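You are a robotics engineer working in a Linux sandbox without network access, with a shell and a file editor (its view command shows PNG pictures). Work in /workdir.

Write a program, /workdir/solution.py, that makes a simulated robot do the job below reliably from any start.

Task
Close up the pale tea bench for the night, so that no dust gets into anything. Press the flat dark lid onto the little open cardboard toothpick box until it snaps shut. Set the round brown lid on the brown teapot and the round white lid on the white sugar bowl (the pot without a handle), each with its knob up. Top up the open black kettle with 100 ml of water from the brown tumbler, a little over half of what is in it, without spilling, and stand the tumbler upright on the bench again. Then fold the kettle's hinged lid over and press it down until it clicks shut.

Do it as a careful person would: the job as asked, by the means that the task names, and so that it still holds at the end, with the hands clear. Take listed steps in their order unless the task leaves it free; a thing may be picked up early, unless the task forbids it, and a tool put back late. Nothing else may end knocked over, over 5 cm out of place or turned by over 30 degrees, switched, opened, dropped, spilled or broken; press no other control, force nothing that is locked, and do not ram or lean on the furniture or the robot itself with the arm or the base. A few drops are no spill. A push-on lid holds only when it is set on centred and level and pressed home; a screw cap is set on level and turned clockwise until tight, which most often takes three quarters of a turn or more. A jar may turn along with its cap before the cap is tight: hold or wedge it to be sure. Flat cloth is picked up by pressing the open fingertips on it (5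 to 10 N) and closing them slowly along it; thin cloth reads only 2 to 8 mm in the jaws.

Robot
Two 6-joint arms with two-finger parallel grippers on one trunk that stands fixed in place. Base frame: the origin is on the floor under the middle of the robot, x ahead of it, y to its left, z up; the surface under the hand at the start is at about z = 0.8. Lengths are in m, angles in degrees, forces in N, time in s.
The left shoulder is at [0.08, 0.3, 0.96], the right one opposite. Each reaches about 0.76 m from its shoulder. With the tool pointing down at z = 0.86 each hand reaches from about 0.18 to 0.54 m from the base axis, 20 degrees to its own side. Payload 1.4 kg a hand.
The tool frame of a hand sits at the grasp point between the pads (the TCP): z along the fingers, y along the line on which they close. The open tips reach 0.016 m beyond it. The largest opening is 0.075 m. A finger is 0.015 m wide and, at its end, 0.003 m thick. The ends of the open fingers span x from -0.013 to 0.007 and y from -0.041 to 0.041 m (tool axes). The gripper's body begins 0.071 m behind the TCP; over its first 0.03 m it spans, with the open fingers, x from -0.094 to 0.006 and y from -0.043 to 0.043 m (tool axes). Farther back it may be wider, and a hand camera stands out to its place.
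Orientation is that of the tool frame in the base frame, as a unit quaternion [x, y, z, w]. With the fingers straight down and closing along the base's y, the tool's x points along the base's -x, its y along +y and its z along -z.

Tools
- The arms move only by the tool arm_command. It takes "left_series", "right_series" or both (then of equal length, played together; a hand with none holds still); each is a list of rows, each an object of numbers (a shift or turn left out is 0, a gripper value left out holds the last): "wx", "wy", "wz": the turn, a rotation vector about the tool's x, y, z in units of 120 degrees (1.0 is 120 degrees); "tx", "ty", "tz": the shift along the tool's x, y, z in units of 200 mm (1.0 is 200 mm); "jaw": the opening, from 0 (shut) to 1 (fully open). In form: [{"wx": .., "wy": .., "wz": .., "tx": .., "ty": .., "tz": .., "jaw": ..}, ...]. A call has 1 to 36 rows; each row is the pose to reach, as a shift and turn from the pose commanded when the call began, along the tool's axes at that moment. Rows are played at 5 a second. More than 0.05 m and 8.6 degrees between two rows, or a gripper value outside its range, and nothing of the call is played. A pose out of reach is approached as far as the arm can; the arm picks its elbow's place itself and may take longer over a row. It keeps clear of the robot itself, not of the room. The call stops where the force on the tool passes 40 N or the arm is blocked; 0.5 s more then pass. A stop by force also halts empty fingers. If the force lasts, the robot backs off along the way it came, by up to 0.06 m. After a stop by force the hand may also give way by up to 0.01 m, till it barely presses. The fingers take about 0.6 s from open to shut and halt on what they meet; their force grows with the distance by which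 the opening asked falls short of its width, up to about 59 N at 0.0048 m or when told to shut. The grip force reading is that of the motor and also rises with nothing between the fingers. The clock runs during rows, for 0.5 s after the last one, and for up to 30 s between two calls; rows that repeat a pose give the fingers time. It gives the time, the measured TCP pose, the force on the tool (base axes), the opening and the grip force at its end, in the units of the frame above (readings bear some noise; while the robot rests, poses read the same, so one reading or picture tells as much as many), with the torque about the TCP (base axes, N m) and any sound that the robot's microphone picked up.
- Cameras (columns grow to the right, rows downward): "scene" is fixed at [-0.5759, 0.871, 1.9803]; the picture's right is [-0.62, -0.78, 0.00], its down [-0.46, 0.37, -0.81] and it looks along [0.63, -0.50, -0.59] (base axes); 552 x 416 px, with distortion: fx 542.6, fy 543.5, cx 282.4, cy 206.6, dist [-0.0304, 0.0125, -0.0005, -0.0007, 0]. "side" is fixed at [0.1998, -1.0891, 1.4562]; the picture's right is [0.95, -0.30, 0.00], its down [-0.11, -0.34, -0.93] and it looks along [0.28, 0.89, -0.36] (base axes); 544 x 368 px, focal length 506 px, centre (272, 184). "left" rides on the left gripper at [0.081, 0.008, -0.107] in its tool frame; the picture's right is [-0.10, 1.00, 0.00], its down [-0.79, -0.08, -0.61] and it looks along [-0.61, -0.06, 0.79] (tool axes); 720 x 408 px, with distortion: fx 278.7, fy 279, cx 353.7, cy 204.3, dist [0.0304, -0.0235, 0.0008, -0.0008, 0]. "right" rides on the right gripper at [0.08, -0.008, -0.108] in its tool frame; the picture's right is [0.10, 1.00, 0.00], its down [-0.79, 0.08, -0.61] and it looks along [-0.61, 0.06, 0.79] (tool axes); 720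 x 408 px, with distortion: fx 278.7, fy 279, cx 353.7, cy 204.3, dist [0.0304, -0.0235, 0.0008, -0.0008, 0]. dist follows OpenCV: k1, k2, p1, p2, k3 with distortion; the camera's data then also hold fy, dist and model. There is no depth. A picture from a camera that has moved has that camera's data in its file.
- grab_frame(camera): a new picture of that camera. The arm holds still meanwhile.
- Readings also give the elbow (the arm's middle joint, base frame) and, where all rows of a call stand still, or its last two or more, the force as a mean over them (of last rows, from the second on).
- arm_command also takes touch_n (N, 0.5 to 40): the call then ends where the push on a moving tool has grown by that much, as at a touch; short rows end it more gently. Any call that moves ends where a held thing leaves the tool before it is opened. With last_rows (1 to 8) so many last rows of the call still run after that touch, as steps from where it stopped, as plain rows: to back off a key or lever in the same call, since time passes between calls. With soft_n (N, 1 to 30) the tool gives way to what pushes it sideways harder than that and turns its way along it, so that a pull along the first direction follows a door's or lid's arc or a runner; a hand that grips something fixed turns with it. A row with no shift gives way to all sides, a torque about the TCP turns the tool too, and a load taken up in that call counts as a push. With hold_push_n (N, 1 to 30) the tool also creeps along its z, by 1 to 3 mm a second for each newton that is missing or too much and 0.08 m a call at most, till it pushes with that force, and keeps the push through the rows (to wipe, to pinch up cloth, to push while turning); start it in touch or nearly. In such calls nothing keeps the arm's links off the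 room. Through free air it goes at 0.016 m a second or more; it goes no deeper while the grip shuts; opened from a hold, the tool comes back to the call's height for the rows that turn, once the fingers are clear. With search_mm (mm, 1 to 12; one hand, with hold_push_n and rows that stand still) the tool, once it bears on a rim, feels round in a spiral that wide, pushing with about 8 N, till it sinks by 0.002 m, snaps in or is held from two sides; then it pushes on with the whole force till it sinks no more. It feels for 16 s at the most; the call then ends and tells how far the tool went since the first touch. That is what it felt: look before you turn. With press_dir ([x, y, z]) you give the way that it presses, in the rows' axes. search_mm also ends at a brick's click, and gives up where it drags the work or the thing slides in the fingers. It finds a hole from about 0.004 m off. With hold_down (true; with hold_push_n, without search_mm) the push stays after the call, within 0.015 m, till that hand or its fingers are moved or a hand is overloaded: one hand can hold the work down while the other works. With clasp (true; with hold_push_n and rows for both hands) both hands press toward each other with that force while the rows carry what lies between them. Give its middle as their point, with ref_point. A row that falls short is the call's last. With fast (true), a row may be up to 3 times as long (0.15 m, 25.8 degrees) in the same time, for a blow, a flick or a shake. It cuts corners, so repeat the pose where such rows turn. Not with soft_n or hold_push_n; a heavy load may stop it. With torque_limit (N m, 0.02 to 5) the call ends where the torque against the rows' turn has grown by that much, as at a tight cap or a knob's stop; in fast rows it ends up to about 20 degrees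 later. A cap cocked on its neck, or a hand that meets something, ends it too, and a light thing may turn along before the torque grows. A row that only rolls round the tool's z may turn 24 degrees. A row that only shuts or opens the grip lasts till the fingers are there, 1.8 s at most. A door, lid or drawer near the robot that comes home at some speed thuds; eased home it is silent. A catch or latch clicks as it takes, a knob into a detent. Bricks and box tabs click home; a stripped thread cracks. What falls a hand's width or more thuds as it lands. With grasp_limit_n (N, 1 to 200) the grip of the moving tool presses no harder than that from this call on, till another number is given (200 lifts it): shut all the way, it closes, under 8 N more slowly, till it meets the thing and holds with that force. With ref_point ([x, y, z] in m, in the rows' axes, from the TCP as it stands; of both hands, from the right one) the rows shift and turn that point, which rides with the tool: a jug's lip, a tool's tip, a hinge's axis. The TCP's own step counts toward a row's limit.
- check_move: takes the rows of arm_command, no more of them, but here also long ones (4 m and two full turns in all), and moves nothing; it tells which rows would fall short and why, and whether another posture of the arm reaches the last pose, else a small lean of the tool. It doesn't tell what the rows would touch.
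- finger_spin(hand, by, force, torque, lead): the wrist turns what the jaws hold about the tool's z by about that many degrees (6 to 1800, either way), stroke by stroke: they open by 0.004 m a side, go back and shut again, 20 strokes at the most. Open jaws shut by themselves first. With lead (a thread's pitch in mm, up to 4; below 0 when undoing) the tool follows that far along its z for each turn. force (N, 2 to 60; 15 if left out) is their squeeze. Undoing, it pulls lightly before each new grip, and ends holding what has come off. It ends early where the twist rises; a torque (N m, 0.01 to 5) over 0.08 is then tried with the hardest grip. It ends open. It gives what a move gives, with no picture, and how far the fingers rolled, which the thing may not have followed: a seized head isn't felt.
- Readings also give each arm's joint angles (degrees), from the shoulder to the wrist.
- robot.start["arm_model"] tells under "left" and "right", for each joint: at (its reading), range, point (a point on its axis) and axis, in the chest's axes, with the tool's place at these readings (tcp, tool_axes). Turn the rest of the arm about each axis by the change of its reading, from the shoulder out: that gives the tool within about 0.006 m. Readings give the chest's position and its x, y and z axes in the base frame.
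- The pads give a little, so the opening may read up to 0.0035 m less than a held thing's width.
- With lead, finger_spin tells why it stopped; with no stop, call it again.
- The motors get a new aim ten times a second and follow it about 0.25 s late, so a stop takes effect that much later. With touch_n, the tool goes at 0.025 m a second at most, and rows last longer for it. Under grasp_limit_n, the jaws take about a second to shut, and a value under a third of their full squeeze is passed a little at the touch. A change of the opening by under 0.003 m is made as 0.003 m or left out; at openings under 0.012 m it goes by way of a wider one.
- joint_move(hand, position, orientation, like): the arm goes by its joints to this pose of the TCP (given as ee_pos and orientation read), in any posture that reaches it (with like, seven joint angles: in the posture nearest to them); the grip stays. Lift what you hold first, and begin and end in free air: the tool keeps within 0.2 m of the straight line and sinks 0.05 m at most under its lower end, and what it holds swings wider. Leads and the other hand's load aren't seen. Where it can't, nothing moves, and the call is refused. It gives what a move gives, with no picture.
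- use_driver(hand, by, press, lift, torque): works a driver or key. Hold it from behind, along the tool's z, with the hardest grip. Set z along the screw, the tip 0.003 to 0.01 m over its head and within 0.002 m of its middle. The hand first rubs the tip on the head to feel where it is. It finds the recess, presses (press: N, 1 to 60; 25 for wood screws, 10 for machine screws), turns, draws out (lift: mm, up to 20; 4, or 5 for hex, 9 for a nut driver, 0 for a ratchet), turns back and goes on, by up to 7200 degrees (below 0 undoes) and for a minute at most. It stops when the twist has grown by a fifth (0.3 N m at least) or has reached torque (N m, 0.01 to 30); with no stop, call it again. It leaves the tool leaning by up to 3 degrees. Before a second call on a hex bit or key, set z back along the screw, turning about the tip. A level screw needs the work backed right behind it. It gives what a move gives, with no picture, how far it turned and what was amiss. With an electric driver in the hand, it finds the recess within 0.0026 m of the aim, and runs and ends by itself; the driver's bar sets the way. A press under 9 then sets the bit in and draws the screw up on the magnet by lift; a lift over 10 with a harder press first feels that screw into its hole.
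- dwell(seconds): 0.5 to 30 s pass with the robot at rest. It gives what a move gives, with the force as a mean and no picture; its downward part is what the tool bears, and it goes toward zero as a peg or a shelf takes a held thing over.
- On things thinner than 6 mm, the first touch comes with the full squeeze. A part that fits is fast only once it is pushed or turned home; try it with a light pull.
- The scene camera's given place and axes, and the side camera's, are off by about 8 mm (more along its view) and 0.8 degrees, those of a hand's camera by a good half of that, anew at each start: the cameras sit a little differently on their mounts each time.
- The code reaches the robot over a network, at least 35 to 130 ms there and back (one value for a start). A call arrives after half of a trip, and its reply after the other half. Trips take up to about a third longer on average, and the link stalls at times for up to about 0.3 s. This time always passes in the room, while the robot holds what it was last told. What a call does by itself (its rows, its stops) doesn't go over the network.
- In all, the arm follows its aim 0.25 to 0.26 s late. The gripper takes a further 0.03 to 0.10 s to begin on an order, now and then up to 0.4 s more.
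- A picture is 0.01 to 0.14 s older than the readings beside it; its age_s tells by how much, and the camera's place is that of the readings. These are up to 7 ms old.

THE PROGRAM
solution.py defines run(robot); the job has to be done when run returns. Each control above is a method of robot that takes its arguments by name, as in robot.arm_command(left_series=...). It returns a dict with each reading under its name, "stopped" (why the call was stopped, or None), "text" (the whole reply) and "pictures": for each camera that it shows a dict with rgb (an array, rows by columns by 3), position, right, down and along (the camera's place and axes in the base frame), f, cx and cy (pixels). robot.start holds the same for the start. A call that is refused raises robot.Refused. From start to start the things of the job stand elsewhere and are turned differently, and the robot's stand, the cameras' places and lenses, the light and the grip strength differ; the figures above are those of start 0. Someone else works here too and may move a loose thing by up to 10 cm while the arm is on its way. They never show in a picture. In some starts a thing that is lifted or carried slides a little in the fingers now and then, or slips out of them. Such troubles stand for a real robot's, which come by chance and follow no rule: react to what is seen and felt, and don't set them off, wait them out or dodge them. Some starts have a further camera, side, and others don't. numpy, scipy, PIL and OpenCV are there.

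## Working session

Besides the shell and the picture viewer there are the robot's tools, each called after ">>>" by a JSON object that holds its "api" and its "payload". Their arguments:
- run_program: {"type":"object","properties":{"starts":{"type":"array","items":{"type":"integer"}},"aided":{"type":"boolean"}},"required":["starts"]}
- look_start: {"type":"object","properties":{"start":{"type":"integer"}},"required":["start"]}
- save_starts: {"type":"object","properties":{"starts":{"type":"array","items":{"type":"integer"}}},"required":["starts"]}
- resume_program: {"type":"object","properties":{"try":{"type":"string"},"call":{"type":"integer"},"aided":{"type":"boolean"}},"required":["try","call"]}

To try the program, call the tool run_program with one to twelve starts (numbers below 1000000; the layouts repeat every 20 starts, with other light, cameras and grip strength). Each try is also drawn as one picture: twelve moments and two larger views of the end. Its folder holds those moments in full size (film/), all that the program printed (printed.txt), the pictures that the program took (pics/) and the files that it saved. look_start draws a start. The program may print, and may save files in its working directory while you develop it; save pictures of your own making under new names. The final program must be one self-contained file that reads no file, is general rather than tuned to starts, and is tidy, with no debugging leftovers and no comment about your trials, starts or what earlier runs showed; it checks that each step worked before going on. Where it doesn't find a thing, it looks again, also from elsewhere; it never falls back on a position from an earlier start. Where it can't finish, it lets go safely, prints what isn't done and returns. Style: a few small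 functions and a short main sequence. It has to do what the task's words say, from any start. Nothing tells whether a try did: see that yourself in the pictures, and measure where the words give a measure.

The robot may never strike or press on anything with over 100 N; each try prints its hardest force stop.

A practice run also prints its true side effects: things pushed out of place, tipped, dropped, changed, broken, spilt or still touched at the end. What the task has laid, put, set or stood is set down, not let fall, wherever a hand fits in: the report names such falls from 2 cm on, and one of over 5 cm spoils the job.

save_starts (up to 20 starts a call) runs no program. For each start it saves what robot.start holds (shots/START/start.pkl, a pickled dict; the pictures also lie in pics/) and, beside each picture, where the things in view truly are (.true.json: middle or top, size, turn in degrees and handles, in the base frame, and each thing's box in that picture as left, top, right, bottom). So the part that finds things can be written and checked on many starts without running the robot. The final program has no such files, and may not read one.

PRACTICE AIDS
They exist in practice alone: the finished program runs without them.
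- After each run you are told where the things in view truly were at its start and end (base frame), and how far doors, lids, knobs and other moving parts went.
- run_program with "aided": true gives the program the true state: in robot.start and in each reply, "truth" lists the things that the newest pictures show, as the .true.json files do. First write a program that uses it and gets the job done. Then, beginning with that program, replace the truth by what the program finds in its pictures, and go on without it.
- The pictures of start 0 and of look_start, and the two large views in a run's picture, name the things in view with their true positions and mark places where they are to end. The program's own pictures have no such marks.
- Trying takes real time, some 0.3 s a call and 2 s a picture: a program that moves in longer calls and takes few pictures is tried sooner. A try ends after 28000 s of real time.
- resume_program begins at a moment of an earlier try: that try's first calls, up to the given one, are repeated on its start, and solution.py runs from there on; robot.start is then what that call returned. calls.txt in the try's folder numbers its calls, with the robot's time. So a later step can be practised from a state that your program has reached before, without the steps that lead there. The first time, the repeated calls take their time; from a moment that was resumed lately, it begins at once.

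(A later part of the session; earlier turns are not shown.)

```bash
cd /workdir; wc -l src/*.py; ls runs | tail -15
```

```text
    30 src/_restore.py
   157 src/a_geo.py
   165 src/b_view.py
   182 src/c_scene.py
   256 src/d_arm.py
    58 src/dv.py
   354 src/e_job.py
   241 src/e_pour.py
     7 src/ed.py
  1355 src/lib.py
    11 src/mkr.py
    40 src/mkx.py
    30 src/mv.py
     8 src/rel.py
    13 src/t0.py
     8 src/t1.py
     7 src/t10.py
     8 src/t11.py
    13 src/t12.py
    16 src/t13.py
    12 src/t14.py
    14 src/t15.py
    26 src/t16.py
    22 src/t17.py
    16 src/t18.py
     9 src/t19.py
    22 src/t2.py
     9 src/t20.py
    23 src/t21.py
    17 src/t22.py
    23 src/t23.py
    43 src/t24.py
    18 src/t25.py
    14 src/t26.py
    14 src/t27.py
    22 src/t28.py
    27 src/t29.py
    19 src/t3.py
    50 src/t30.py
    16 src/t31.py
     6 src/t32.py
    12 src/t33.py
    20 src/t34.py
    16 src/t35.py
    22 src/t36.py
    20 src/t37.py
    17 src/t38.py
    12 src/t39.py
    28 src/t4.py
    14 src/t40.py
    16 src/t41.py
    14 src/t42.py
    10 src/t43.py
    20 src/t44.py
     8 src/t45.py
    25 src/t46.py
    20 src/t47.py
    17 src/t48.py
    19 src/t49.py
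    27 src/t5.py
    19 src/t50.py
    16 src/t51.py
    14 src/t52.py
     6 src/t53.py
     4 src/t54.py
    16 src/t55.py
    20 src/t56.py
    21 src/t57.py
    19 src/t58.py
     8 src/t59.py
    17 src/t6.py
    11 src/t60.py
    34 src/t61.py
    18 src/t62.py
    11 src/t63.py
    13 src/t64.py
    12 src/t65.py
    12 src/t66.py
     8 src/t67.py
    15 src/t68.py
    19 src/t69.py
    17 src/t7.py
    13 src/t70.py
    15 src/t71.py
    11 src/t72.py
    13 src/t73.py
    17 src/t74.py
    19 src/t75.py
    14 src/t76.py
    15 src/t77.py
    10 src/t78.py
    11 src/t79.py
    12 src/t8.py
     8 src/t80.py
    26 src/t81.py
    13 src/t82.py
    10 src/t83.py
    19 src/t84.py
    12 src/t85.py
     9 src/t86.py
    19 src/t87.py
    24 src/t88.py
    17 src/t89.py
    16 src/t9.py
    10 src/t90.py
    16 src/t91.py
    22 src/t92.py
    11 src/t93.py
    56 src/tap.py
    12 src/tr.py
    11 src/x1.py
    18 src/x10.py
    19 src/x11.py
    10 src/x12.py
    16 src/x13.py
     5 src/x14.py
    16 src/x15.py
    19 src/x16.py
    35 src/x17.py
    29 src/x18.py
    34 src/x19.py
    23 src/x2.py
    25 src/x20.py
    11 src/x21.py
    28 src/x22.py
    30 src/x3.py
    30 src/x4.py
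    40 src/x5.py
    17 src/x6.py
    31 src/x7.py
    21 src/x8.py
    20 src/x9.py
  4986 total
066_start62
066_start69
066_start86
067_start78
067_start79
067_start80
067_start82
067_start83
067_start85
067_start87
067_start88
067_start89
067_start90
067_start91
067_start92
```

```bash
cd /workdir/src; cat a_geo.py b_view.py
```

```text
"""Close up the tea bench: shut the toothpick box, lid both pots, top up the kettle and shut it.

Things are found by fitting their outlines in the hand cameras' pictures. The same fits tell how
far each hand truly lies from its readings. Poses are 4 x 4 matrices in the base frame.
"""
from contextlib import suppress
from itertools import islice, product

import cv2
import numpy as np
from numpy.linalg import inv, norm
from scipy.linalg import block_diag
from scipy.spatial import ConvexHull
from scipy.spatial.transform import Rotation

BENCH = 0.8
JAW = 0.075
JOINTS = [0, 1, 3, 4, 5, 6]
GIVE = 1 / np.array([80, 80, 80, 25, 10, 10])  # radians that each joint yields per N m
FRICTION = np.radians([0.2, 0.6, 0.4, 0.3, 0.3, 0.25])  # how far each joint trails its command
LASH = np.radians(0.15)  # how far the first joint trails its motor
X, Y, Z = np.eye(3)


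class Trouble(Exception):
    """A step can't go on as planned."""


# ---------------------------------------------------------------- geometry

def frame(p=(0, 0, 0), axes=np.eye(3)):
    pose = np.eye(4)
    pose[:3, :3], pose[:3, 3] = axes, p
    return pose


def shift(x=0.0, y=0.0, z=0.0):
    return frame((x, y, z))


def spin(vector):
    return cv2.Rodrigues(np.array(vector, float))[0]


def turn(axis, degrees):
    return frame(axes=spin(axis * np.radians(degrees)))


def pointing(yaw, lean):
    """Tool axes with the fingers swung from straight down toward the heading yaw."""
    return turn(Z, yaw) @ turn(Y, 180 - lean)


def place(pose, points):
    return np.asarray(points) @ pose[:3, :3].T + pose[:3, 3]


def nudge(pose, step):
    return frame(pose[:3, 3] + step[:3], spin(step[3:]) @ pose[:3, :3])


def gap(a, b):
    """The shift and the rotation vector that nudge pose a onto pose b."""
    return np.r_[b[:3, 3] - a[:3, 3], cv2.Rodrigues(b[:3, :3] @ a[:3, :3].T)[0].ravel()]


def distance(a, b, lever=0.0):
    """How far apart two poses are; their turn counts as it would at this lever."""
    return norm(gap(a, b) * np.repeat([1, lever], 3))


def spread(mm, degrees):
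    return np.diag(np.r_[np.ones(3) * mm / 1000, np.ones(3) * np.radians(degrees)] ** 2)


PLAY = spread(1.5, 0.4)  # what joint offsets don't explain of a hand's error
SEAT = spread(0.3, 0.3)  # how far a standing thing may differ from its model


def grid(*axes):
    return np.stack(np.meshgrid(*axes), -1).reshape(-1, len(axes))


# ---------------------------------------------------------------- shapes: convex parts, given in mm

def lathe(*profile):
    a = np.linspace(0, 2 * np.pi, 40, endpoint=False)
    return np.vstack([np.c_[r * np.cos(a), r * np.sin(a), z + 0 * a] for r, z in profile]) / 1000


def block(x, y, z):
    return grid(x, y, z) / 1000


def tube(*knots):
    ball = lathe(*[(np.cos(a), np.sin(a)) for a in np.linspace(-1.57, 1.57, 5)])[::5]
    balls = [np.array([x, 0, z]) / 1000 + r * ball for x, z, r in knots]
    return [np.vstack(pair) for pair in zip(balls, balls[1:])]


def fingers(width):
    cuts = [[[front, inner, z], [front, outer, z], [back, inner / 2, z], [back, inner / 2 + 1, z]]
            for z, front, back, inner, outer in ((16, 5.9, -2.1, 0, 3.7), (-7.6, 5.9, -21.9, 0.2, 7.1),
                                                 (-37.4, 6.8, -45.1, 2.6, 18.3), (-56, 7.7, -66, 5, 25))]
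    return [(np.array(a + b) / 1000 + Y * width / 2) * [1, side, 1]
            for side in (1, -1) for a, b in zip(cuts, cuts[1:])]


def palm(width):
    reach = width * 500 + 27
    return [block((9, -94), (-reach, reach), (-56, -68)), block((8, -94), (-50, 50), (-66, -95))]


def hand_balls(width):
    """Balls (x, y, z, radius) that fill the gripper, its camera and the wrist."""
    half = width * 500
    sides = [(1, half + 2, 11, 5), (-4, half + 2, 0, 8), (-12, half + 3, -16, 14), (-18, half + 5, -38, 19),
             (-44, half + 2, -40, 15), (-60, half + 4, -52, 16), (-76, half + 5, -62, 17), (-6, half + 9, -56, 16),
             (-15, 27, -76, 25), (-45, 27, -76, 27), (-73, 27, -80, 25)]
    middle = [(83, 0, -111, 24), (35, 0, -135, 20), (-43, 0, -125, 42), (-43, 0, -175, 42), (-108, 0, -175, 45)]
    return np.vstack([sides, np.array(sides) * [1, -1, 1, 1], middle]) / 1000


def hinge(angle):
    return shift(0.062, 0, 0.215) @ turn(Y, angle)


OPEN = 82
FLAP = np.maximum(lathe((50, -6), (55.5, -2), (55.5, 1.5), (45, 4.5), (25, 7.5)), [-0.047, -1, -1]) - X * 0.059
KNOB = lathe((5.5, 17), (11.3, 20.3), (11.5, 23.5), (8, 26.5)) - X * 0.0746
SHAPES = {  # name: colour cue, roughness of the model in mm, degrees after which it looks the same (0: round), parts
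    "sugar lid": ("white", 0.3, 0, [lathe((38.7, 7.7), (38.7, 9.7), (24, 15.4), (8, 19.5)), lathe((32.3, 0), (32.3, 7.7)),
                                    lathe((5.3, 19), (5.3, 28)), lathe((6, 26.5), (9.3, 30), (9.3, 33), (6, 35.9))]),
    "teapot lid": ("red", 0.8, 0, [lathe((34, 6.4), (34, 7.9), (22, 14.4), (6, 19.4)), lathe((27.5, 0), (27.5, 7)),
                                   lathe((4.1, 19), (4.1, 25)), lathe((4, 24.4), (7.9, 27.4), (7.9, 29.4), (4.5, 32.4))]),
    "box lid": ("dark", 0.3, 180, [block((-31, 31), (-18.5, 18.5), (0, 8))]),
    "box": ("dark", 0.3, 180, [block((-30, 30), (-17.5, 17.5), (0, 20))]),
    "sugar bowl": ("white", 1.6, 0, [lathe((28.4, 0), (35.8, 11), (42.3, 24), (43.8, 34), (42.8, 42), (40, 51), (37.8, 58)),
                                     lathe((39.1, 60.5), (39.1, 64.4), (37.6, 65.9))]),
    "teapot": ("red", 2.0, 0, [lathe((34.3, 0), (42, 13), (51.4, 30), (55.5, 46), (53.6, 62), (48.9, 78), (37.5, 90)),
                               lathe((34.5, 90), (34.5, 93.5))]),
    "tumbler": ("smoke", 1.6, 0, [lathe((26.3, 0), (28.1, 3), (29.9, 45), (31.7, 87), (33.5, 128.5), (33, 130))]),
    "kettle": ("dark", 2.0, 360, [lathe((78.5, 22), (69.5, 115), (58.5, 211.5)), lathe((87.8, 0), (89.6, 15.3), (87.5, 23.5))]
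               + tube((60, 195, 11.3), (105, 195.5, 11.3), (121, 176, 11.3), (127, 85, 11.3), (112, 59, 11.3), (71, 56, 11.3))
               + tube((-50, 178, 17), (-75, 208, 5.3)) + [place(hinge(OPEN), FLAP)]),
}
DETAILS = {  # what is still seen of a thing from close by
    "box": ("dark", 0.3, 180, [block((-29.8, 29.8), (-17.3, 17.3), [20])]),
    "sugar bowl": ("dark", 0.3, 0, [lathe((35, 65.5))]),
    "teapot": ("dark", 0.3, 0, [lathe((31, 93.5))]),
    "kettle": ("dark", 1.0, 360, [place(hinge(OPEN), KNOB)]),
}
DROP = block(np.linspace(-900, 900, 61), np.linspace(-1175, -275, 31), [0])  # beyond the bench's front edge, in the kettle's frame
CLUTTER = {  # the teapot's handle and spout; the kettle's switch, and the towel, warmer and tray that stand beside it
    "teapot": [lathe((102, 0), (102, 88))],
    "kettle": [block((25, 68), (-108, -55), (25, 52)), block((-290, -160), (-235, -85), (0, 20)),
               block((-760, -360), (-80, 250), (0, 380)), block((550, 970), (-240, 300), (0, 60))]}


# ---------------------------------------------------------------- pictures

class View:
    """An undistorted picture, its colour cues and the pose of its camera."""

    def __init__(self, picture):
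        self.f, self.centre = picture["f"], np.array([picture["cx"], picture["cy"]])
        ideal = np.array([[self.f, 0, picture["cx"]], [0, self.f, picture["cy"]], [0, 0, 1]])
        lens = ideal.copy()
        lens[1, 1] = picture.get("fy", self.f)
        rows, columns = picture["rgb"].shape[:2]
        u, v = cv2.initUndistortRectifyMap(lens, np.array(picture.get("dist", [0] * 5), float), None, ideal,
                                           (columns, rows), cv2.CV_32FC1)
        self.rgb = cv2.remap(cv2.GaussianBlur(picture["rgb"].astype(np.float32), (0, 0), 0.6), u, v, cv2.INTER_LINEAR)
        self.free = ((u > 3) & (u < columns - 4) & (v > 3) & (v < rows - 4)).astype(np.float32)
        axes = np.array([picture["right"], picture["down"], picture["along"]]).T
        self.pose = frame(picture["position"], Rotation.from_matrix(axes).as_matrix())
        self.grey = self.rgb[..., 1].copy()
        self.cues, self.dim = {"dark": -self.grey}, 0.08 * np.percentile(self.grey, 90)

    def bench_colour(self):
        spots = grid(np.linspace(0.35, 0.7, 40), np.linspace(-0.4, 0.45, 80), [BENCH])
        pixels = self.project(spots)
        colours = self.read(self.rgb, pixels[self.read(self.free, pixels) > 0.99]) + 1
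        colours = colours[colours[:, 1] > np.percentile(colours[:, 1], 40)]
        unclipped = colours[:, 0] < max(250, np.percentile(colours[:, 0], 10) + 0.1)
        return np.median(colours[unclipped] / colours[unclipped, 1:2], 0)

    def set_cues(self, bench):
        """Cues that are nought on the bench, in light and shadow alike."""
        self.cues["red"] = (2.5 * (self.rgb[..., 0] / bench[0] - self.grey)).astype(np.float32)
        self.cues["white"] = (2.5 * (self.rgb[..., 2] / bench[2] - self.grey)).astype(np.float32)
        self.cues["smoke"], self.cues["pink"] = self.cues["red"] - self.grey, self.cues["red"] + self.cues["white"]
        self.cues["water"] = self.cues["white"] / 2 - self.cues["red"]

    def local(self, points):
        return (points - self.pose[:3, 3]) @ self.pose[:3, :3]

    def project(self, points):
        c = self.local(points)
        return np.where(c[..., 2:] > 0.01, self.f * c[..., :2] / np.maximum(c[..., 2:], 0.01) + self.centre, -999)

    def read(self, image, pixels):
        if not pixels.size:
            return np.zeros(pixels.shape[:-1] + image.shape[2:])
        table = pixels.reshape(len(pixels), -1, 2).astype(np.float32)
        return cv2.remap(image, table, None, cv2.INTER_LINEAR).reshape(pixels.shape[:-1] + image.shape[2:])

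    def hull(self, points):
        points = points[self.local(points)[:, 2] > 0.01]
        pixels = self.project(points)
        corners = cv2.convexHull(pixels.astype(np.float32), returnPoints=False).ravel() if len(points) > 2 else []
        return points[corners], pixels[corners]

    def paint(self, parts, grow):
        mask = np.zeros(self.grey.shape, np.uint8)
        for _, pixels in map(self.hull, parts):
            if len(pixels):
                cv2.fillPoly(mask, [pixels.round().astype(np.int32)], 1)
        return cv2.dilate(mask, np.ones((2 * grow + 1,) * 2, np.uint8))

    def outline(self, parts, count=120):
        """Points on the silhouette, as dense as count round the first part, and its normals in the picture."""
        hulls = [(points, pixels, np.roll(pixels, -1, 0) - pixels) for points, pixels in map(self.hull, parts) if len(points) > 2]
        if not hulls:
            return np.zeros((0, 3)), np.zeros((0, 2))
        pitch = max(1.5, norm(hulls[0][2], axis=1).sum() / count)
        outward = [sides[:, ::-1] * [1, -1] / (norm(sides, axis=1)[:, None] + 1e-9) for _, _, sides in hulls]
        spots, normals = [], []
        for k, (points, pixels, sides) in enumerate(hulls):
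            way = np.r_[0, np.cumsum(norm(sides, axis=1))]
            i, share = np.divmod(np.interp(np.arange(pitch / 2, way[-1], pitch), way, np.arange(len(way))), 1)
            i = i.astype(int) % len(points)
            j = (i + 1) % len(points)
            beside = pixels[i] + sides[i] * share[:, None] + 1.5 * outward[k][i]
            keep = np.ones(len(i), bool)
            for other in set(range(len(hulls))) - {k}:
                keep &= ((hulls[other][1] * outward[other]).sum(1) - beside @ outward[other].T).min(1) < 0
            depth = self.local(points)[:, 2]
            share = share * depth[i] / (share * depth[i] + (1 - share) * depth[j])
            spots.append((points[i] + (points[j] - points[i]) * share[:, None])[keep])
            normals.append(outward[k][i][keep])
        return np.vstack(spots), np.vstack(normals)

    def share(self, parts, mask):
        """How much of the parts' outline lies within the mask."""
        pixels = self.project(self.outline(parts)[0])
        return self.read(mask, pixels).sum() / (1 + len(pixels))

    def contrast(self, pixels, normals, cue, width):
        """How well each of several placings of an outline parts the cue from its surroundings."""
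        inner, outer = pixels - width * normals, pixels + width * normals
        step = self.read(self.cues[cue], inner) - self.read(self.cues[cue], outer)
        light = self.read(self.grey, inner) + self.read(self.grey, outer) + 2 * self.dim
        return ((np.clip(step / light / 0.2, -0.5, 1) - 0.3) * self.read(self.free, pixels)).sum(-1)

    def edges(self, pixels, normals, cue, reach):
        """The offset along each normal to the clearest edge within reach, and its strength."""
        offsets = np.arange(-reach - 1.5, reach + 1.6, 0.5)
        lines = pixels[:, None] + normals[:, None] * offsets[:, None]
        along = (normals[:, ::-1] * [1, -1])[:, None]
        values = sum(self.read(self.cues[cue], lines + k * along) for k in (-1, 0, 1)) / 3
        grey = self.read(self.grey, lines)
        steps = values[:, :-4] - values[:, 4:]
        left, middle, right, offsets = steps[:, :-2], steps[:, 1:-1], steps[:, 2:], offsets[3:-3]
        strength = middle / ((grey[:, 1:-5] + grey[:, 5:-1]) / 2 + self.dim) * ((middle >= left) & (middle > right))
        best = np.arange(len(pixels)), (strength * (1 - 0.4 * (offsets / reach) ** 2)).argmax(1)
        peak = 0.25 * (left - right)[best] / np.minimum((left - 2 * middle + right)[best], -1e-6)
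        return offsets[best[1]] + np.clip(peak, -0.5, 0.5), strength[best]

    def slopes(self, points, normals, pivot):
        """Pixels that each outline point moves outward for a nudge about the pivot."""
        c = self.local(points)
        push = np.c_[normals, -(normals * c[:, :2]).sum(1) / c[:, 2]] * self.f / c[:, 2:] @ self.pose[:3, :3].T
        return np.c_[push, np.cross(points - pivot, push)]


class Fit:
    """The pose near a guess at which the parts' outline lies on the picture's edges. Blur may swell or
    shrink the outline by some part of a pixel."""

    def __init__(self, view, parts, cue, rough, guess, prior, start=np.zeros(6), reaches=(6, 5, 4, 3, 3, 3), swell=0.6):
        self.step, self.cov, self.pose = start, prior, guess
        self.quality = self.shown = self.strain = self.contrast = 0.0
        known = block_diag(inv(prior), swell ** -2)
        for reach in reaches:
            pose = nudge(guess, self.step)
            points, normals = view.outline([place(pose, part) for part in parts])
            free = view.read(view.free, view.project(points)) > 0.99
            if free.sum() < 12:
                self.quality = self.shown = 0.0
                return
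            points, normals = points[free], normals[free]
            offsets, strength = view.edges(view.project(points), normals, cue, reach)
            slopes, found = np.c_[view.slopes(points, normals, pose[:3, 3]), np.ones(len(points))], strength > 0.1
            slack = np.hypot(0.7, rough / 1000 * norm(slopes[:, :3], axis=1))
            wanted, miss = offsets + slopes[:, :6] @ self.step, offsets
            for _ in range(4):
                weighed = slopes.T * found / (1 + (miss / (0.3 * reach)) ** 2) / (2 * slack) ** 2
                cov = inv(known + weighed @ slopes)
                best = cov @ weighed @ wanted
                miss = wanted - slopes @ best
            self.step, self.cov = best[:6], cov[:6, :6]
            self.quality, self.shown, self.contrast = np.mean(found / (1 + (miss / slack) ** 4)), free.mean(), np.median(strength)
        self.pose = nudge(guess, self.step)
        self.strain = np.sqrt(self.step @ inv(prior) @ self.step)

    def good(self, quality, shown):
        return self.quality > quality and self.shown > shown and self.strain < 4


def camera_mount(view, tool, width):
    """How clearly the fingertips show, and where in the tool frame their outline puts the camera."""
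    view.pose = inv(tool) @ view.pose
    parts = fingers(width)
    view.free = view.free * (1 - view.paint(palm(width) + [part for part in parts if part[:, 2].max() < -0.03], 0))
    points, normals = view.outline(parts)
    steps = grid(*[np.linspace(-0.012, 0.012, 17)] * 2, [-0.005, 0, 0.005]) @ view.pose[:3, :3].T
    best = steps[view.contrast(view.project(points + steps[:, None]), normals, "dark", 3).argmax()]
    prior = spread(4, 0.3)
    centred = [part - view.pose[:3, 3] for part in parts]
    fit = Fit(view, centred, "dark", 0.2, frame(view.pose[:3, 3]), prior, np.r_[best, 0, 0, 0], (8, 6, 4, 3, 2, 2), 0.01)
    return fit.quality, frame(view.pose[:3, 3]) @ inv(fit.pose) @ view.pose
```

```bash
cd /workdir/src; cat c_scene.py d_arm.py
```

```text
# ---------------------------------------------------------------- what is known of the bench

class Thing:
    def __init__(self, scene, name, slot, shapes=SHAPES):
        self.scene, self.name, self.slot = scene, name, slot
        self.cue, self.rough, self.period, parts = shapes[name]
        self.detail = Thing(scene, name, slot, DETAILS) if shapes is SHAPES and name in DETAILS else None
        self.reshape(parts)
        self.stands = self.sure = False
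        self.loose, self.home = True, None
        self.wanted = 0.86 if self.rough < 1 else 0.7  # how well its outline must fit to find it,
        self.kept = 0.45 if name == "sugar lid" else 0.62  # how well to keep it in sight,
        self.glimpse = 0.3 if name == "tumbler" else 0.4  # and how much of it must show for that
        self.faintest = 0.46 if self.period == 180 else 0  # the box and its lid are darker than any shade

    @property
    def pose(self):
        x, y, yaw = self.scene.state[self.slot]
        return frame((x, y, BENCH), spin(Z * yaw))

    def put(self, pose):
        """Notes that the thing has been left at about this place."""
        self.scene.state[self.slot[:2]] = pose[:2, 3]
        self.scene.cov[self.slot[:2], self.slot[:2]] += 0.004 ** 2

    def reshape(self, parts):
        self.parts = parts
        self.walls = [np.unique(ConvexHull(part, qhull_options="QJ").equations.round(5), axis=0) for part in parts + CLUTTER.get(self.name, [])]

    def distance(self, points):
        points = place(inv(self.pose), points)
        return np.min([(points @ walls[:, :3].T + walls[:, 3]).max(1) for walls in self.walls], 0)

    def solids(self):
        pose = self.pose
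        return [place(pose, part) for part in self.parts]

    def fit(self, view, guess, prior, **options):
        return Fit(view, self.parts, self.cue, self.rough, guess, prior, **options)

    def placings(self, view, parts, spots, yaws, width, count):
        """The most promising (x, y, yaw) among these spots and turns."""
        spots = spots[view.read(view.free, view.project(spots + Z * parts[0][:, 2].mean())) > 0]
        cells = np.unique(np.round((spots - spots[:1]) / 0.08), axis=0, return_inverse=True)[1].ravel()
        ranked = []
        for cell in set(cells):
            group = spots[cells == cell]
            middle, tries = group.mean(0), []
            pixels = max(2, width * view.f / view.local(middle)[2])
            for yaw in yaws:
                points, normals = view.outline([place(frame(middle, spin(Z * yaw)), part) for part in parts], count)
                if len(points):
                    scores = view.contrast(view.project(points + (group - middle)[:, None]), normals, self.cue, pixels)
                    tries.append((scores.max(), *group[scores.argmax(), :2], yaw))
            ranked += sorted(tries)[-1:]
        return [np.array(entry[1:]) for entry in sorted(ranked, reverse=True)[:5] if entry[0] > 0.1 * count]

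    def guesses(self, view):
        """Likely (x, y, yaw) on the bench: first by the body, then by handle and spout."""
        pitch = np.ptp(self.parts[0][:, 1]) / 7
        spots = grid(np.arange(0.2, 0.8, pitch), np.arange(-0.5, 0.5, pitch), [BENCH])
        if self.period < 360:
            return self.placings(view, self.parts, spots, np.radians(np.arange(0, self.period or 1, 15)), pitch * 0.8, 24)
        rough = self.placings(view, self.parts[:2], spots, [0], pitch * 0.8, 24)
        steps = np.linspace(-pitch, pitch, 11)
        yaws = np.radians(np.arange(0, 360, 7.5))
        return [guess for x, y, _ in rough[:2]
                for guess in self.placings(view, self.parts, grid(x + steps, y + steps, [BENCH]), yaws, 0.004, 60)[:1]]


class Scene:
    """A Kalman filter over the errors of both arms' readings and the places of the things."""

    def __init__(self):
        self.state = np.zeros(30 + 3 * len(SHAPES))
        self.cov = np.diag(np.r_[np.tile(np.r_[np.radians([1, 1.5, 1.5, 3, 3, 3]) ** 2, [0.003 ** 2] * 3, np.diag(PLAY)], 2),
                                 np.ones(3 * len(SHAPES))])
        self.things = {name: Thing(self, name, np.arange(3) + 30 + 3 * i) for i, name in enumerate(SHAPES)}
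        self.arms, self.heard, self.lid_angle, self.full = [], "", OPEN, None

    def swing_lid(self, angle):
        kettle, self.lid_angle = self.things["kettle"], angle
        kettle.reshape(kettle.parts[:-1] + [place(hinge(angle), FLAP)])
        kettle.detail.reshape([place(hinge(angle), KNOB)])

    def standing(self, but=()):
        return [thing for thing in self.things.values() if thing.stands and thing not in but]

    def fade(self, slot, kept, variance):
        """Forgets part of what is known of these states."""
        self.cov[slot] *= kept
        self.cov[:, slot] *= kept
        self.cov[slot, slot] += (1 - kept ** 2) * variance

    def link(self, arm, thing, position):
        """How the pose of a thing, as the arm's camera sees it, depends on the state."""
        lever = np.eye(6)
        lever[:3, 3:] = np.cross(np.eye(3), position - arm.pose[:3, 3]).T
        matrix = np.zeros((6, len(self.state)))
        matrix[:, thing.slot] = np.eye(6)[:, [0, 1, 5]]
        matrix[:, arm.slot] = -lever @ arm.drift(arm.q)
        return matrix

    def learn(self, link, fit):
        prior = link @ self.cov @ link.T + SEAT
        gain = self.cov @ link.T @ inv(prior)
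        self.state += gain @ fit.step
        self.cov -= gain @ (prior - fit.cov) @ gain.T

    def aim(self, view, arm, pose, *things):
        """Blinds the view from this pose of the hand to all but these things."""
        view.pose, names = pose @ arm.mount, [thing.name for thing in things]
        hidden = [part for other in self.standing() if other.sure and other.name not in names for part in other.solids()]
        hidden += [place(other.pose, part) for other in self.arms if other is not arm
                   for part in fingers(other.width) + palm(other.width)]
        view.free = view.clear * (1 - view.paint(hidden, 3))

    def track(self, view, arm, thing):
        """Looks for a thing where it should be; doubts that place if it shows clearly and is empty."""
        self.aim(view, arm, arm.pose, thing)
        link = self.link(arm, thing, thing.pose[:3, 3])
        prior = link @ self.cov @ link.T + SEAT
        steps = np.linspace(-1, 1, 17) * max(0.012, 2.5 * np.sqrt(prior[0, 0] + prior[1, 1]))
        here = self.state[thing.slot]
        guesses = thing.placings(view, thing.parts, grid(here[0] + steps, here[1] + steps, [BENCH]), here[2:], 0.003, 40)
        fit = max((thing.fit(view, thing.pose, prior, start=np.r_[guess[:2] - here[:2], 0, 0, 0, 0]) for guess in [here] + guesses[:1]),
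                  key=lambda fit: fit.quality - 0.04 * fit.strain)
        if fit.good(thing.kept, thing.glimpse):
            self.learn(link, fit)
            thing.sure = True
            return True
        thing.sure &= not (fit.shown > 0.7 and (fit.quality < thing.kept - 0.14 or fit.strain > 4))
        return False

    def taken(self, spot, thing):
        """Tells whether the kettle or the clutter around it leaves no room for the thing at this spot."""
        kettle = self.things["kettle"]
        return kettle.stands and thing is not kettle and kettle.distance([(*spot[:2], BENCH + 0.005)])[0] < 0

    def search(self, view, arm, thing):
        """Looks for a thing all over the bench. The box and its lid look alike: a place goes to the one that fits it better."""
        twins = [other for other in self.things.values() if other is not thing and other.loose and other.period == thing.period == 180]
        self.aim(view, arm, arm.pose, thing, *twins)
        loose = np.array([0.03, 0.03, 0.3 if thing.period else 1e-3]) ** 2
        tries = []
        for guess in filter(lambda guess: not self.taken(guess, thing), thing.guesses(view)):
            pose = frame((*guess[:2], BENCH), spin(Z * guess[2]))
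            link = self.link(arm, thing, pose[:3, 3])
            prior = link[:, arm.slot] @ self.cov[np.ix_(arm.slot, arm.slot)] @ link[:, arm.slot].T + SEAT
            prior[[0, 1, 5], [0, 1, 5]] += loose
            fits = (shape.fit(view, pose, prior, reaches=(10, 8, 6, 5, 4, 3, 3, 3)) for shape in [thing] + twins)
            fit = next(fits)
            plain = fit.good(thing.wanted, 0.55 if thing.period == 360 else 0.7) and fit.contrast > thing.faintest
            if plain and all(fit.quality > rival.quality + 0.04 for rival in fits):
                tries.append((fit.quality, guess, link, fit))
        if tries:
            _, self.state[thing.slot], link, fit = max(tries, key=lambda entry: entry[0])
            self.fade(thing.slot, 0, loose)
            self.learn(link, fit)
            thing.sure = thing.stands = True
            for twin in twins:
                if distance(twin.pose, thing.pose) < 0.03:
                    twin.sure = twin.stands = False
        return bool(tries)

    def look(self, arm, target=None):
        """Takes a picture, and learns from all that it shows. Tells whether the target was seen."""
        view, seen = arm.picture(), False
        for thing in self.standing([target]):
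            self.track(view, arm, thing)
        if target:
            self.cov[target.slot, target.slot] += np.array([0.002, 0.002, 0.03 * bool(target.period)]) ** 2
            seen = any([self.track(view, arm, shape) for shape in (target, target.detail) if shape])
            target.sure |= seen
        for thing in self.things.values():
            if thing.stands and self.taken(thing.pose[:3, 3], thing):
                thing.sure = thing.stands = False
            if thing.loose and (not thing.sure or thing is target and not seen):
                seen |= self.search(view, arm, thing) and thing is target
        return seen


# ---------------------------------------------------------------- the arms

DETOURS = [(0.04, 0), (0.08, 0.03), (0.04, 0.08), (0.12, 0), (0.12, 0.08), (0.08, 0.15), (0.16, 0.15), (0.1, 0.25)]  # up, back


class Arm:
    """One arm. Its poses are true ones: the readings, put right by what the scene has learnt."""

    def __init__(self, robot, scene, side):
        self.robot, self.scene, self.side = robot, scene, side
        self.slot = np.arange(15) + 15 * len(scene.arms)
        scene.arms.append(self)
        model, chest = robot.start["arm_model"][side], robot.start["chest position"]
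        self.zero, self.limits = np.radians(model["at"])[JOINTS], np.radians(model["range"])[JOINTS]
        self.pivots, self.axes = np.array(model["point"])[JOINTS] + chest, np.array(model["axis"])[JOINTS]
        self.axes /= norm(self.axes, axis=1)[:, None]
        self.tool = frame(np.add(model["tcp"], chest), Rotation.from_matrix(np.array(model["tool_axes"]).T).as_matrix())
        self.zero_slopes = self.chain(self.zero)[1] * np.c_[[1, 1, 1, 0, 0, 0]]
        self.q, self.thing, self.held, self.bench_colour = self.zero, None, None, None
        self.shut, self.lash, self.sense, self.snags = False, 0.0, np.zeros(6), []
        self.read(robot.start)
        self.command = self.reading
        self.clarity, self.mount = camera_mount(View(robot.start["pictures"][side]), self.reading, self.width)

    def chain(self, q):
        """The tool's pose as read at these joint angles, its Jacobian and the joints' places."""
        link, pivots, axes = np.eye(4), [], []
        for pivot, axis, angle in zip(self.pivots, self.axes, q - self.zero):
            pivots.append(link[:3, :3] @ pivot + link[:3, 3])
            axes.append(link[:3, :3] @ axis)
            swing = spin(axis * angle)
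            link = link @ frame(pivot - swing @ pivot, swing)
        pose = link @ self.tool
        return pose, np.c_[np.cross(axes, pose[:3, 3] - pivots), axes].T, np.array(pivots)

    def drift(self, q):
        """How the tool's error follows from joint offsets, a fixed shift and the play at this posture."""
        return np.c_[self.chain(q)[1] - self.zero_slopes, np.eye(6)[:, :3], np.eye(6)]

    def true(self, q):
        return nudge(self.chain(q + self.lash * np.eye(6)[0])[0], self.drift(q) @ self.scene.state[self.slot])

    @property
    def pose(self):
        return self.true(self.q)

    @property
    def slack(self):
        """How far the command lies above the tool."""
        return self.command[2, 3] - self.reading[2, 3]

    @property
    def load(self):
        return [place(self.held, part) for part in self.thing.parts] if self.thing else []

    def solve(self, goal, q=None, model=None):
        """Joint angles that bring the tool to the goal, or None."""
        q, weights = self.q if q is None else q, np.array([1, 1, 1, 0.3, 0.3, 0.3])
        for _ in range(30):
            miss = gap((model or self.true)(q), goal) * weights
            if norm(miss) < 3e-5:
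                return q
            slopes = self.chain(q)[1] * weights[:, None]
            step = np.linalg.solve(slopes.T @ slopes + 1e-4 * np.eye(6), slopes.T @ miss)
            q = np.clip(q + step / max(1, np.abs(step).max() / 0.5), *(self.limits + [0.03, -0.03]).T)
        return None

    def posture(self, goal):
        return self.solve(goal, self.solve(self.around(self.heading(goal[:3, 3]), 0.35, BENCH + 0.1, 20), self.zero))

    def heading(self, point):
        return np.degrees(np.arctan2(*(point[:2] - self.pivots[0, :2])[::-1]))

    def read(self, reply):
        value = lambda name: np.array(reply[f"{self.side}_{name}"], float)
        self.reading = frame(value("ee_pos"), Rotation.from_quat(value("orientation")).as_matrix())
        self.width, self.force = float(value("grip_width")), value("ft_force")
        q = np.radians(value("joint angles"))[JOINTS]
        finer = self.solve(self.reading, q, lambda q: self.chain(q)[0])
        kept = np.exp(-norm(q - self.q) / 0.8)
        self.scene.state[self.slot[9:]] *= kept
        self.scene.fade(self.slot[9:], kept, np.diag(PLAY))
        q = q if finer is None else finer
        self.q, self.lash = q, np.clip(self.lash + self.q[0] - q[0], -LASH, LASH)
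        return reply

    def send(self, moves, jaw=None, **options):
        """Sends rows, given as poses relative to the last command."""
        rows = []
        for move in moves:
            step = gap(np.eye(4), move) / np.repeat([0.2, np.radians(120)], 3)
            rows.append(dict(zip(("tx", "ty", "tz", "wx", "wy", "wz"), map(float, step))))
            if jaw is not None:
                rows[-1]["jaw"] = float(np.clip(jaw / JAW, 0, 1))
        try:
            reply = self.read(self.robot.arm_command(**{self.side + "_series": rows}, **options))
        except self.robot.Refused as refusal:
            raise Trouble(f"a move was refused: {refusal}")
        self.command = self.command @ moves[-1]
        self.scene.heard += "".join(line for line in reply["text"].splitlines() if line.startswith("heard"))
        if reply["stopped"]:
            self.command, self.sense = self.reading, np.zeros(6)
            raise Trouble(f"the {self.side} arm was stopped: {reply['stopped']}")

    def play(self, path):
        """Goes through joint postures, counted from where the tool is read to be. A joint that turns
        back is driven on by as much as its friction holds it."""
        for first in range(0, len(path), 36):
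            postures, before, moves = np.array([self.q, *path[first:first + 36]]), self.sense, []
            for q, step in zip(postures[1:], np.diff(postures, axis=0)):
                self.sense = np.clip(self.sense + step / (0.3 * FRICTION), -1, 1)
                moves.append(inv(self.reading) @ self.chain(q + FRICTION * (self.sense - before))[0])
            self.send(moves)

    def move(self, path):
        """Plays a path. A hand that stays far behind its command, though it bears no weight, has met something."""
        self.play(path)
        if distance(self.command, self.reading) > 0.03 and not (self.thing and self.thing.name == "tumbler"):
            self.relax()
            raise Trouble(f"the {self.side} hand has met something")

    def bear(self, force):
        """Tenses the joints so that the tool, if it can't move, exerts this much more force."""
        step = GIVE * (force @ self.chain(self.q)[1][:3])
        self.play([self.q + step * share for share in (0.3, 0.7, 1)])

    def relax(self):
        """Takes the command back to where the tool is, so that it presses on nothing."""
        step, self.sense = gap(np.eye(4), inv(self.command) @ self.reading), np.zeros(6)
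        self.send([nudge(np.eye(4), step * share) for share in (0.25, 0.5, 0.75, 1)])

    def timed(self, postures, pace):
        """Rows along a chain of postures that start and end gently; pace 1 is 0.15 m a second at most."""
        fine = np.vstack([np.linspace(a, b, 8, endpoint=False) for a, b in zip(postures, postures[1:])] + [postures[-1]])
        poses = [self.chain(q)[0] for q in fine]
        steps = [gap(a, b) for a, b in zip(poses, poses[1:])]
        way = np.cumsum([0] + [max(norm(s[:3]) / 0.03, norm(s[3:]) / 0.11, 1e-6) for s in steps])
        share = np.linspace(0, 1, int(1.5 * way[-1] / pace) + 2)[1:]
        return np.array([np.interp(share ** 2 * (3 - 2 * share) * way[-1], way, joint) for joint in fine.T]).T

    def follow(self, poses, pace=1.0, rest=0):
        postures = [self.q]
        for pose in poses:
            postures.append(self.solve(pose, postures[-1]))
            if postures[-1] is None:
                raise Trouble(f"a pose is out of the {self.side} arm's reach")
        self.move([*self.timed(postures, pace), *postures[-1:] * rest])

    def line(self, goal, pace=1.0, rest=0):
        start = self.pose
        step = gap(start, goal)
        shares = np.linspace(0, 1, int(norm(step * [1, 1, 1, 0.2, 0.2, 0.2]) / 0.015) + 2)[1:]
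        self.follow([nudge(start, step * share) for share in shares], pace, rest)

    def settle(self, goal, mm, height_mm=None, degrees=0.8, tries=10):
        """Works the soft joints onto the goal; tells whether they got there."""
        for left in range(tries, -1, -1):
            miss = gap(self.pose, goal)
            if norm(miss[:2]) < mm / 1000 and abs(miss[2]) < (height_mm or mm) / 1000 and norm(miss[3:]) < np.radians(degrees):
                return True
            if left:
                self.line(goal, rest=2)
        return False

    def set_jaws(self, width, **options):
        self.shut = width == 0
        self.send([np.eye(4)] * 4, width, **options)

    def balls(self, q, width):
        """Centres and radii of balls that fill the arm and its load, and which of them may come down to the bench."""
        pose, pivots = self.true(q), self.chain(q)[2]
        hand = np.vstack([hand_balls(width)] + [np.c_[part, np.zeros(len(part))][::len(part) // 60 + 1] for part in self.load])
        links = np.vstack([np.linspace(pivots[2], pivots[3], 5), (pivots[1] + pivots[2]) / 2])
        radii = np.r_[hand[:, 3], [0.045] * len(links)]
        return np.r_[place(pose, hand[:, :3]), links], radii, radii < 0.02

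    def clearance(self, postures, but=(), width=None, landing=False):
        """The least room that the arm and its load leave to the bench, the things and the other arm."""
        centres, radii, low = map(np.concatenate, zip(*[self.balls(q, width or self.width) for q in postures]))
        other = next(arm for arm in self.scene.arms if arm is not self)
        other_centres, other_radii, _ = other.balls(other.q, other.width)
        rooms = [thing.distance(centres) for thing in self.scene.standing(but)]
        rooms.append((norm(centres[:, None] - other_centres, axis=2) - other_radii).min(1))
        rooms.append(centres[:, 2] - BENCH + landing * low)
        return (np.min(rooms, 0) - radii).min()

    def go(self, goal, pace=1.0):
        """Goes to the goal by the shortest way that keeps clear of all that is known."""
        end = self.posture(goal)
        if end is None:
            raise Trouble(f"a pose is out of the {self.side} arm's reach")
        ways = [[self.q, end]]
        for swing, (up, back) in product((0, 0.35), DETOURS):
            stops = []
            for q in (self.q, (self.q + end) / 2, end):
                pose = self.true(q)
                heading = turn(Z, self.heading(pose[:3, 3]))
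                stops.append(self.solve(nudge(pose, place(heading, [(-back, 0, up), (0, -swing, 0)]).ravel()), q))
            ways += [[self.q, *via, end] for via in (stops[1:2], stops[::2]) if all(q is not None for q in via)]
        wanted = min(0.035, self.clearance([self.q, end]) - 0.002)
        rooms = []
        for way in ways:
            rooms.append(self.clearance(self.timed(way, 1.0)))
            if rooms[-1] >= wanted:
                break
        if max(rooms) < min(wanted, 0.008):
            raise Trouble(f"the {self.side} arm finds no clear way")
        self.move(self.timed(ways[int(np.argmax(rooms))], pace))

    def snapshot(self, steady=True):
        """A view from the hand's camera. A steady one is taken again if the arm was still creeping."""
        for _ in range(3):
            before, picture = self.reading, self.robot.grab_frame(camera=self.side)["pictures"][self.side]
            if steady:
                self.read(self.robot.dwell(seconds=0.5))
            if distance(before, self.reading) < 0.0007:
                break
        return View(picture)

    def calibrate(self):
        """Finds where the camera sits, against ever new backgrounds until the fingertips show clearly."""
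        self.line(shift(-0.02, 0, 0.04) @ self.pose)
        for heading in (0, 15, -15, 30, -30):
            self.line(self.around(heading, 0.2, BENCH + 0.22, 15))
            fresh = camera_mount(self.snapshot(), self.reading, self.width)
            self.clarity, self.mount = max(fresh, (self.clarity, self.mount), key=lambda entry: entry[0])
            if self.clarity > 0.74:
                break
        self.line(self.home)

    def picture(self, steady=True):
        """A view that is blind to the hand and its load."""
        view = self.snapshot(steady)
        view.pose = self.mount
        view.free = view.clear = view.free * (1 - view.paint(fingers(self.width) + palm(self.width), 4))
        view.unladen = view.free
        view.free = view.clear = view.free * (1 - view.paint(self.load, 5))
        view.pose = self.pose @ self.mount
        if self.bench_colour is None:
            self.bench_colour = view.bench_colour()
        view.set_cues(self.bench_colour)
        return view

    def around(self, heading, radius, height, lean):
        """A pose at this heading and distance from the arm's foot."""
        return shift(*self.pivots[0, :2], height) @ turn(Z, heading) @ shift(radius) @ pointing(0, lean)

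    @property
    def home(self):
        return self.around(0, 0.2, BENCH + 0.22, 15)

    def park(self):
        if distance(self.pose, self.home) > 0.03:
            self.go(self.home)
```

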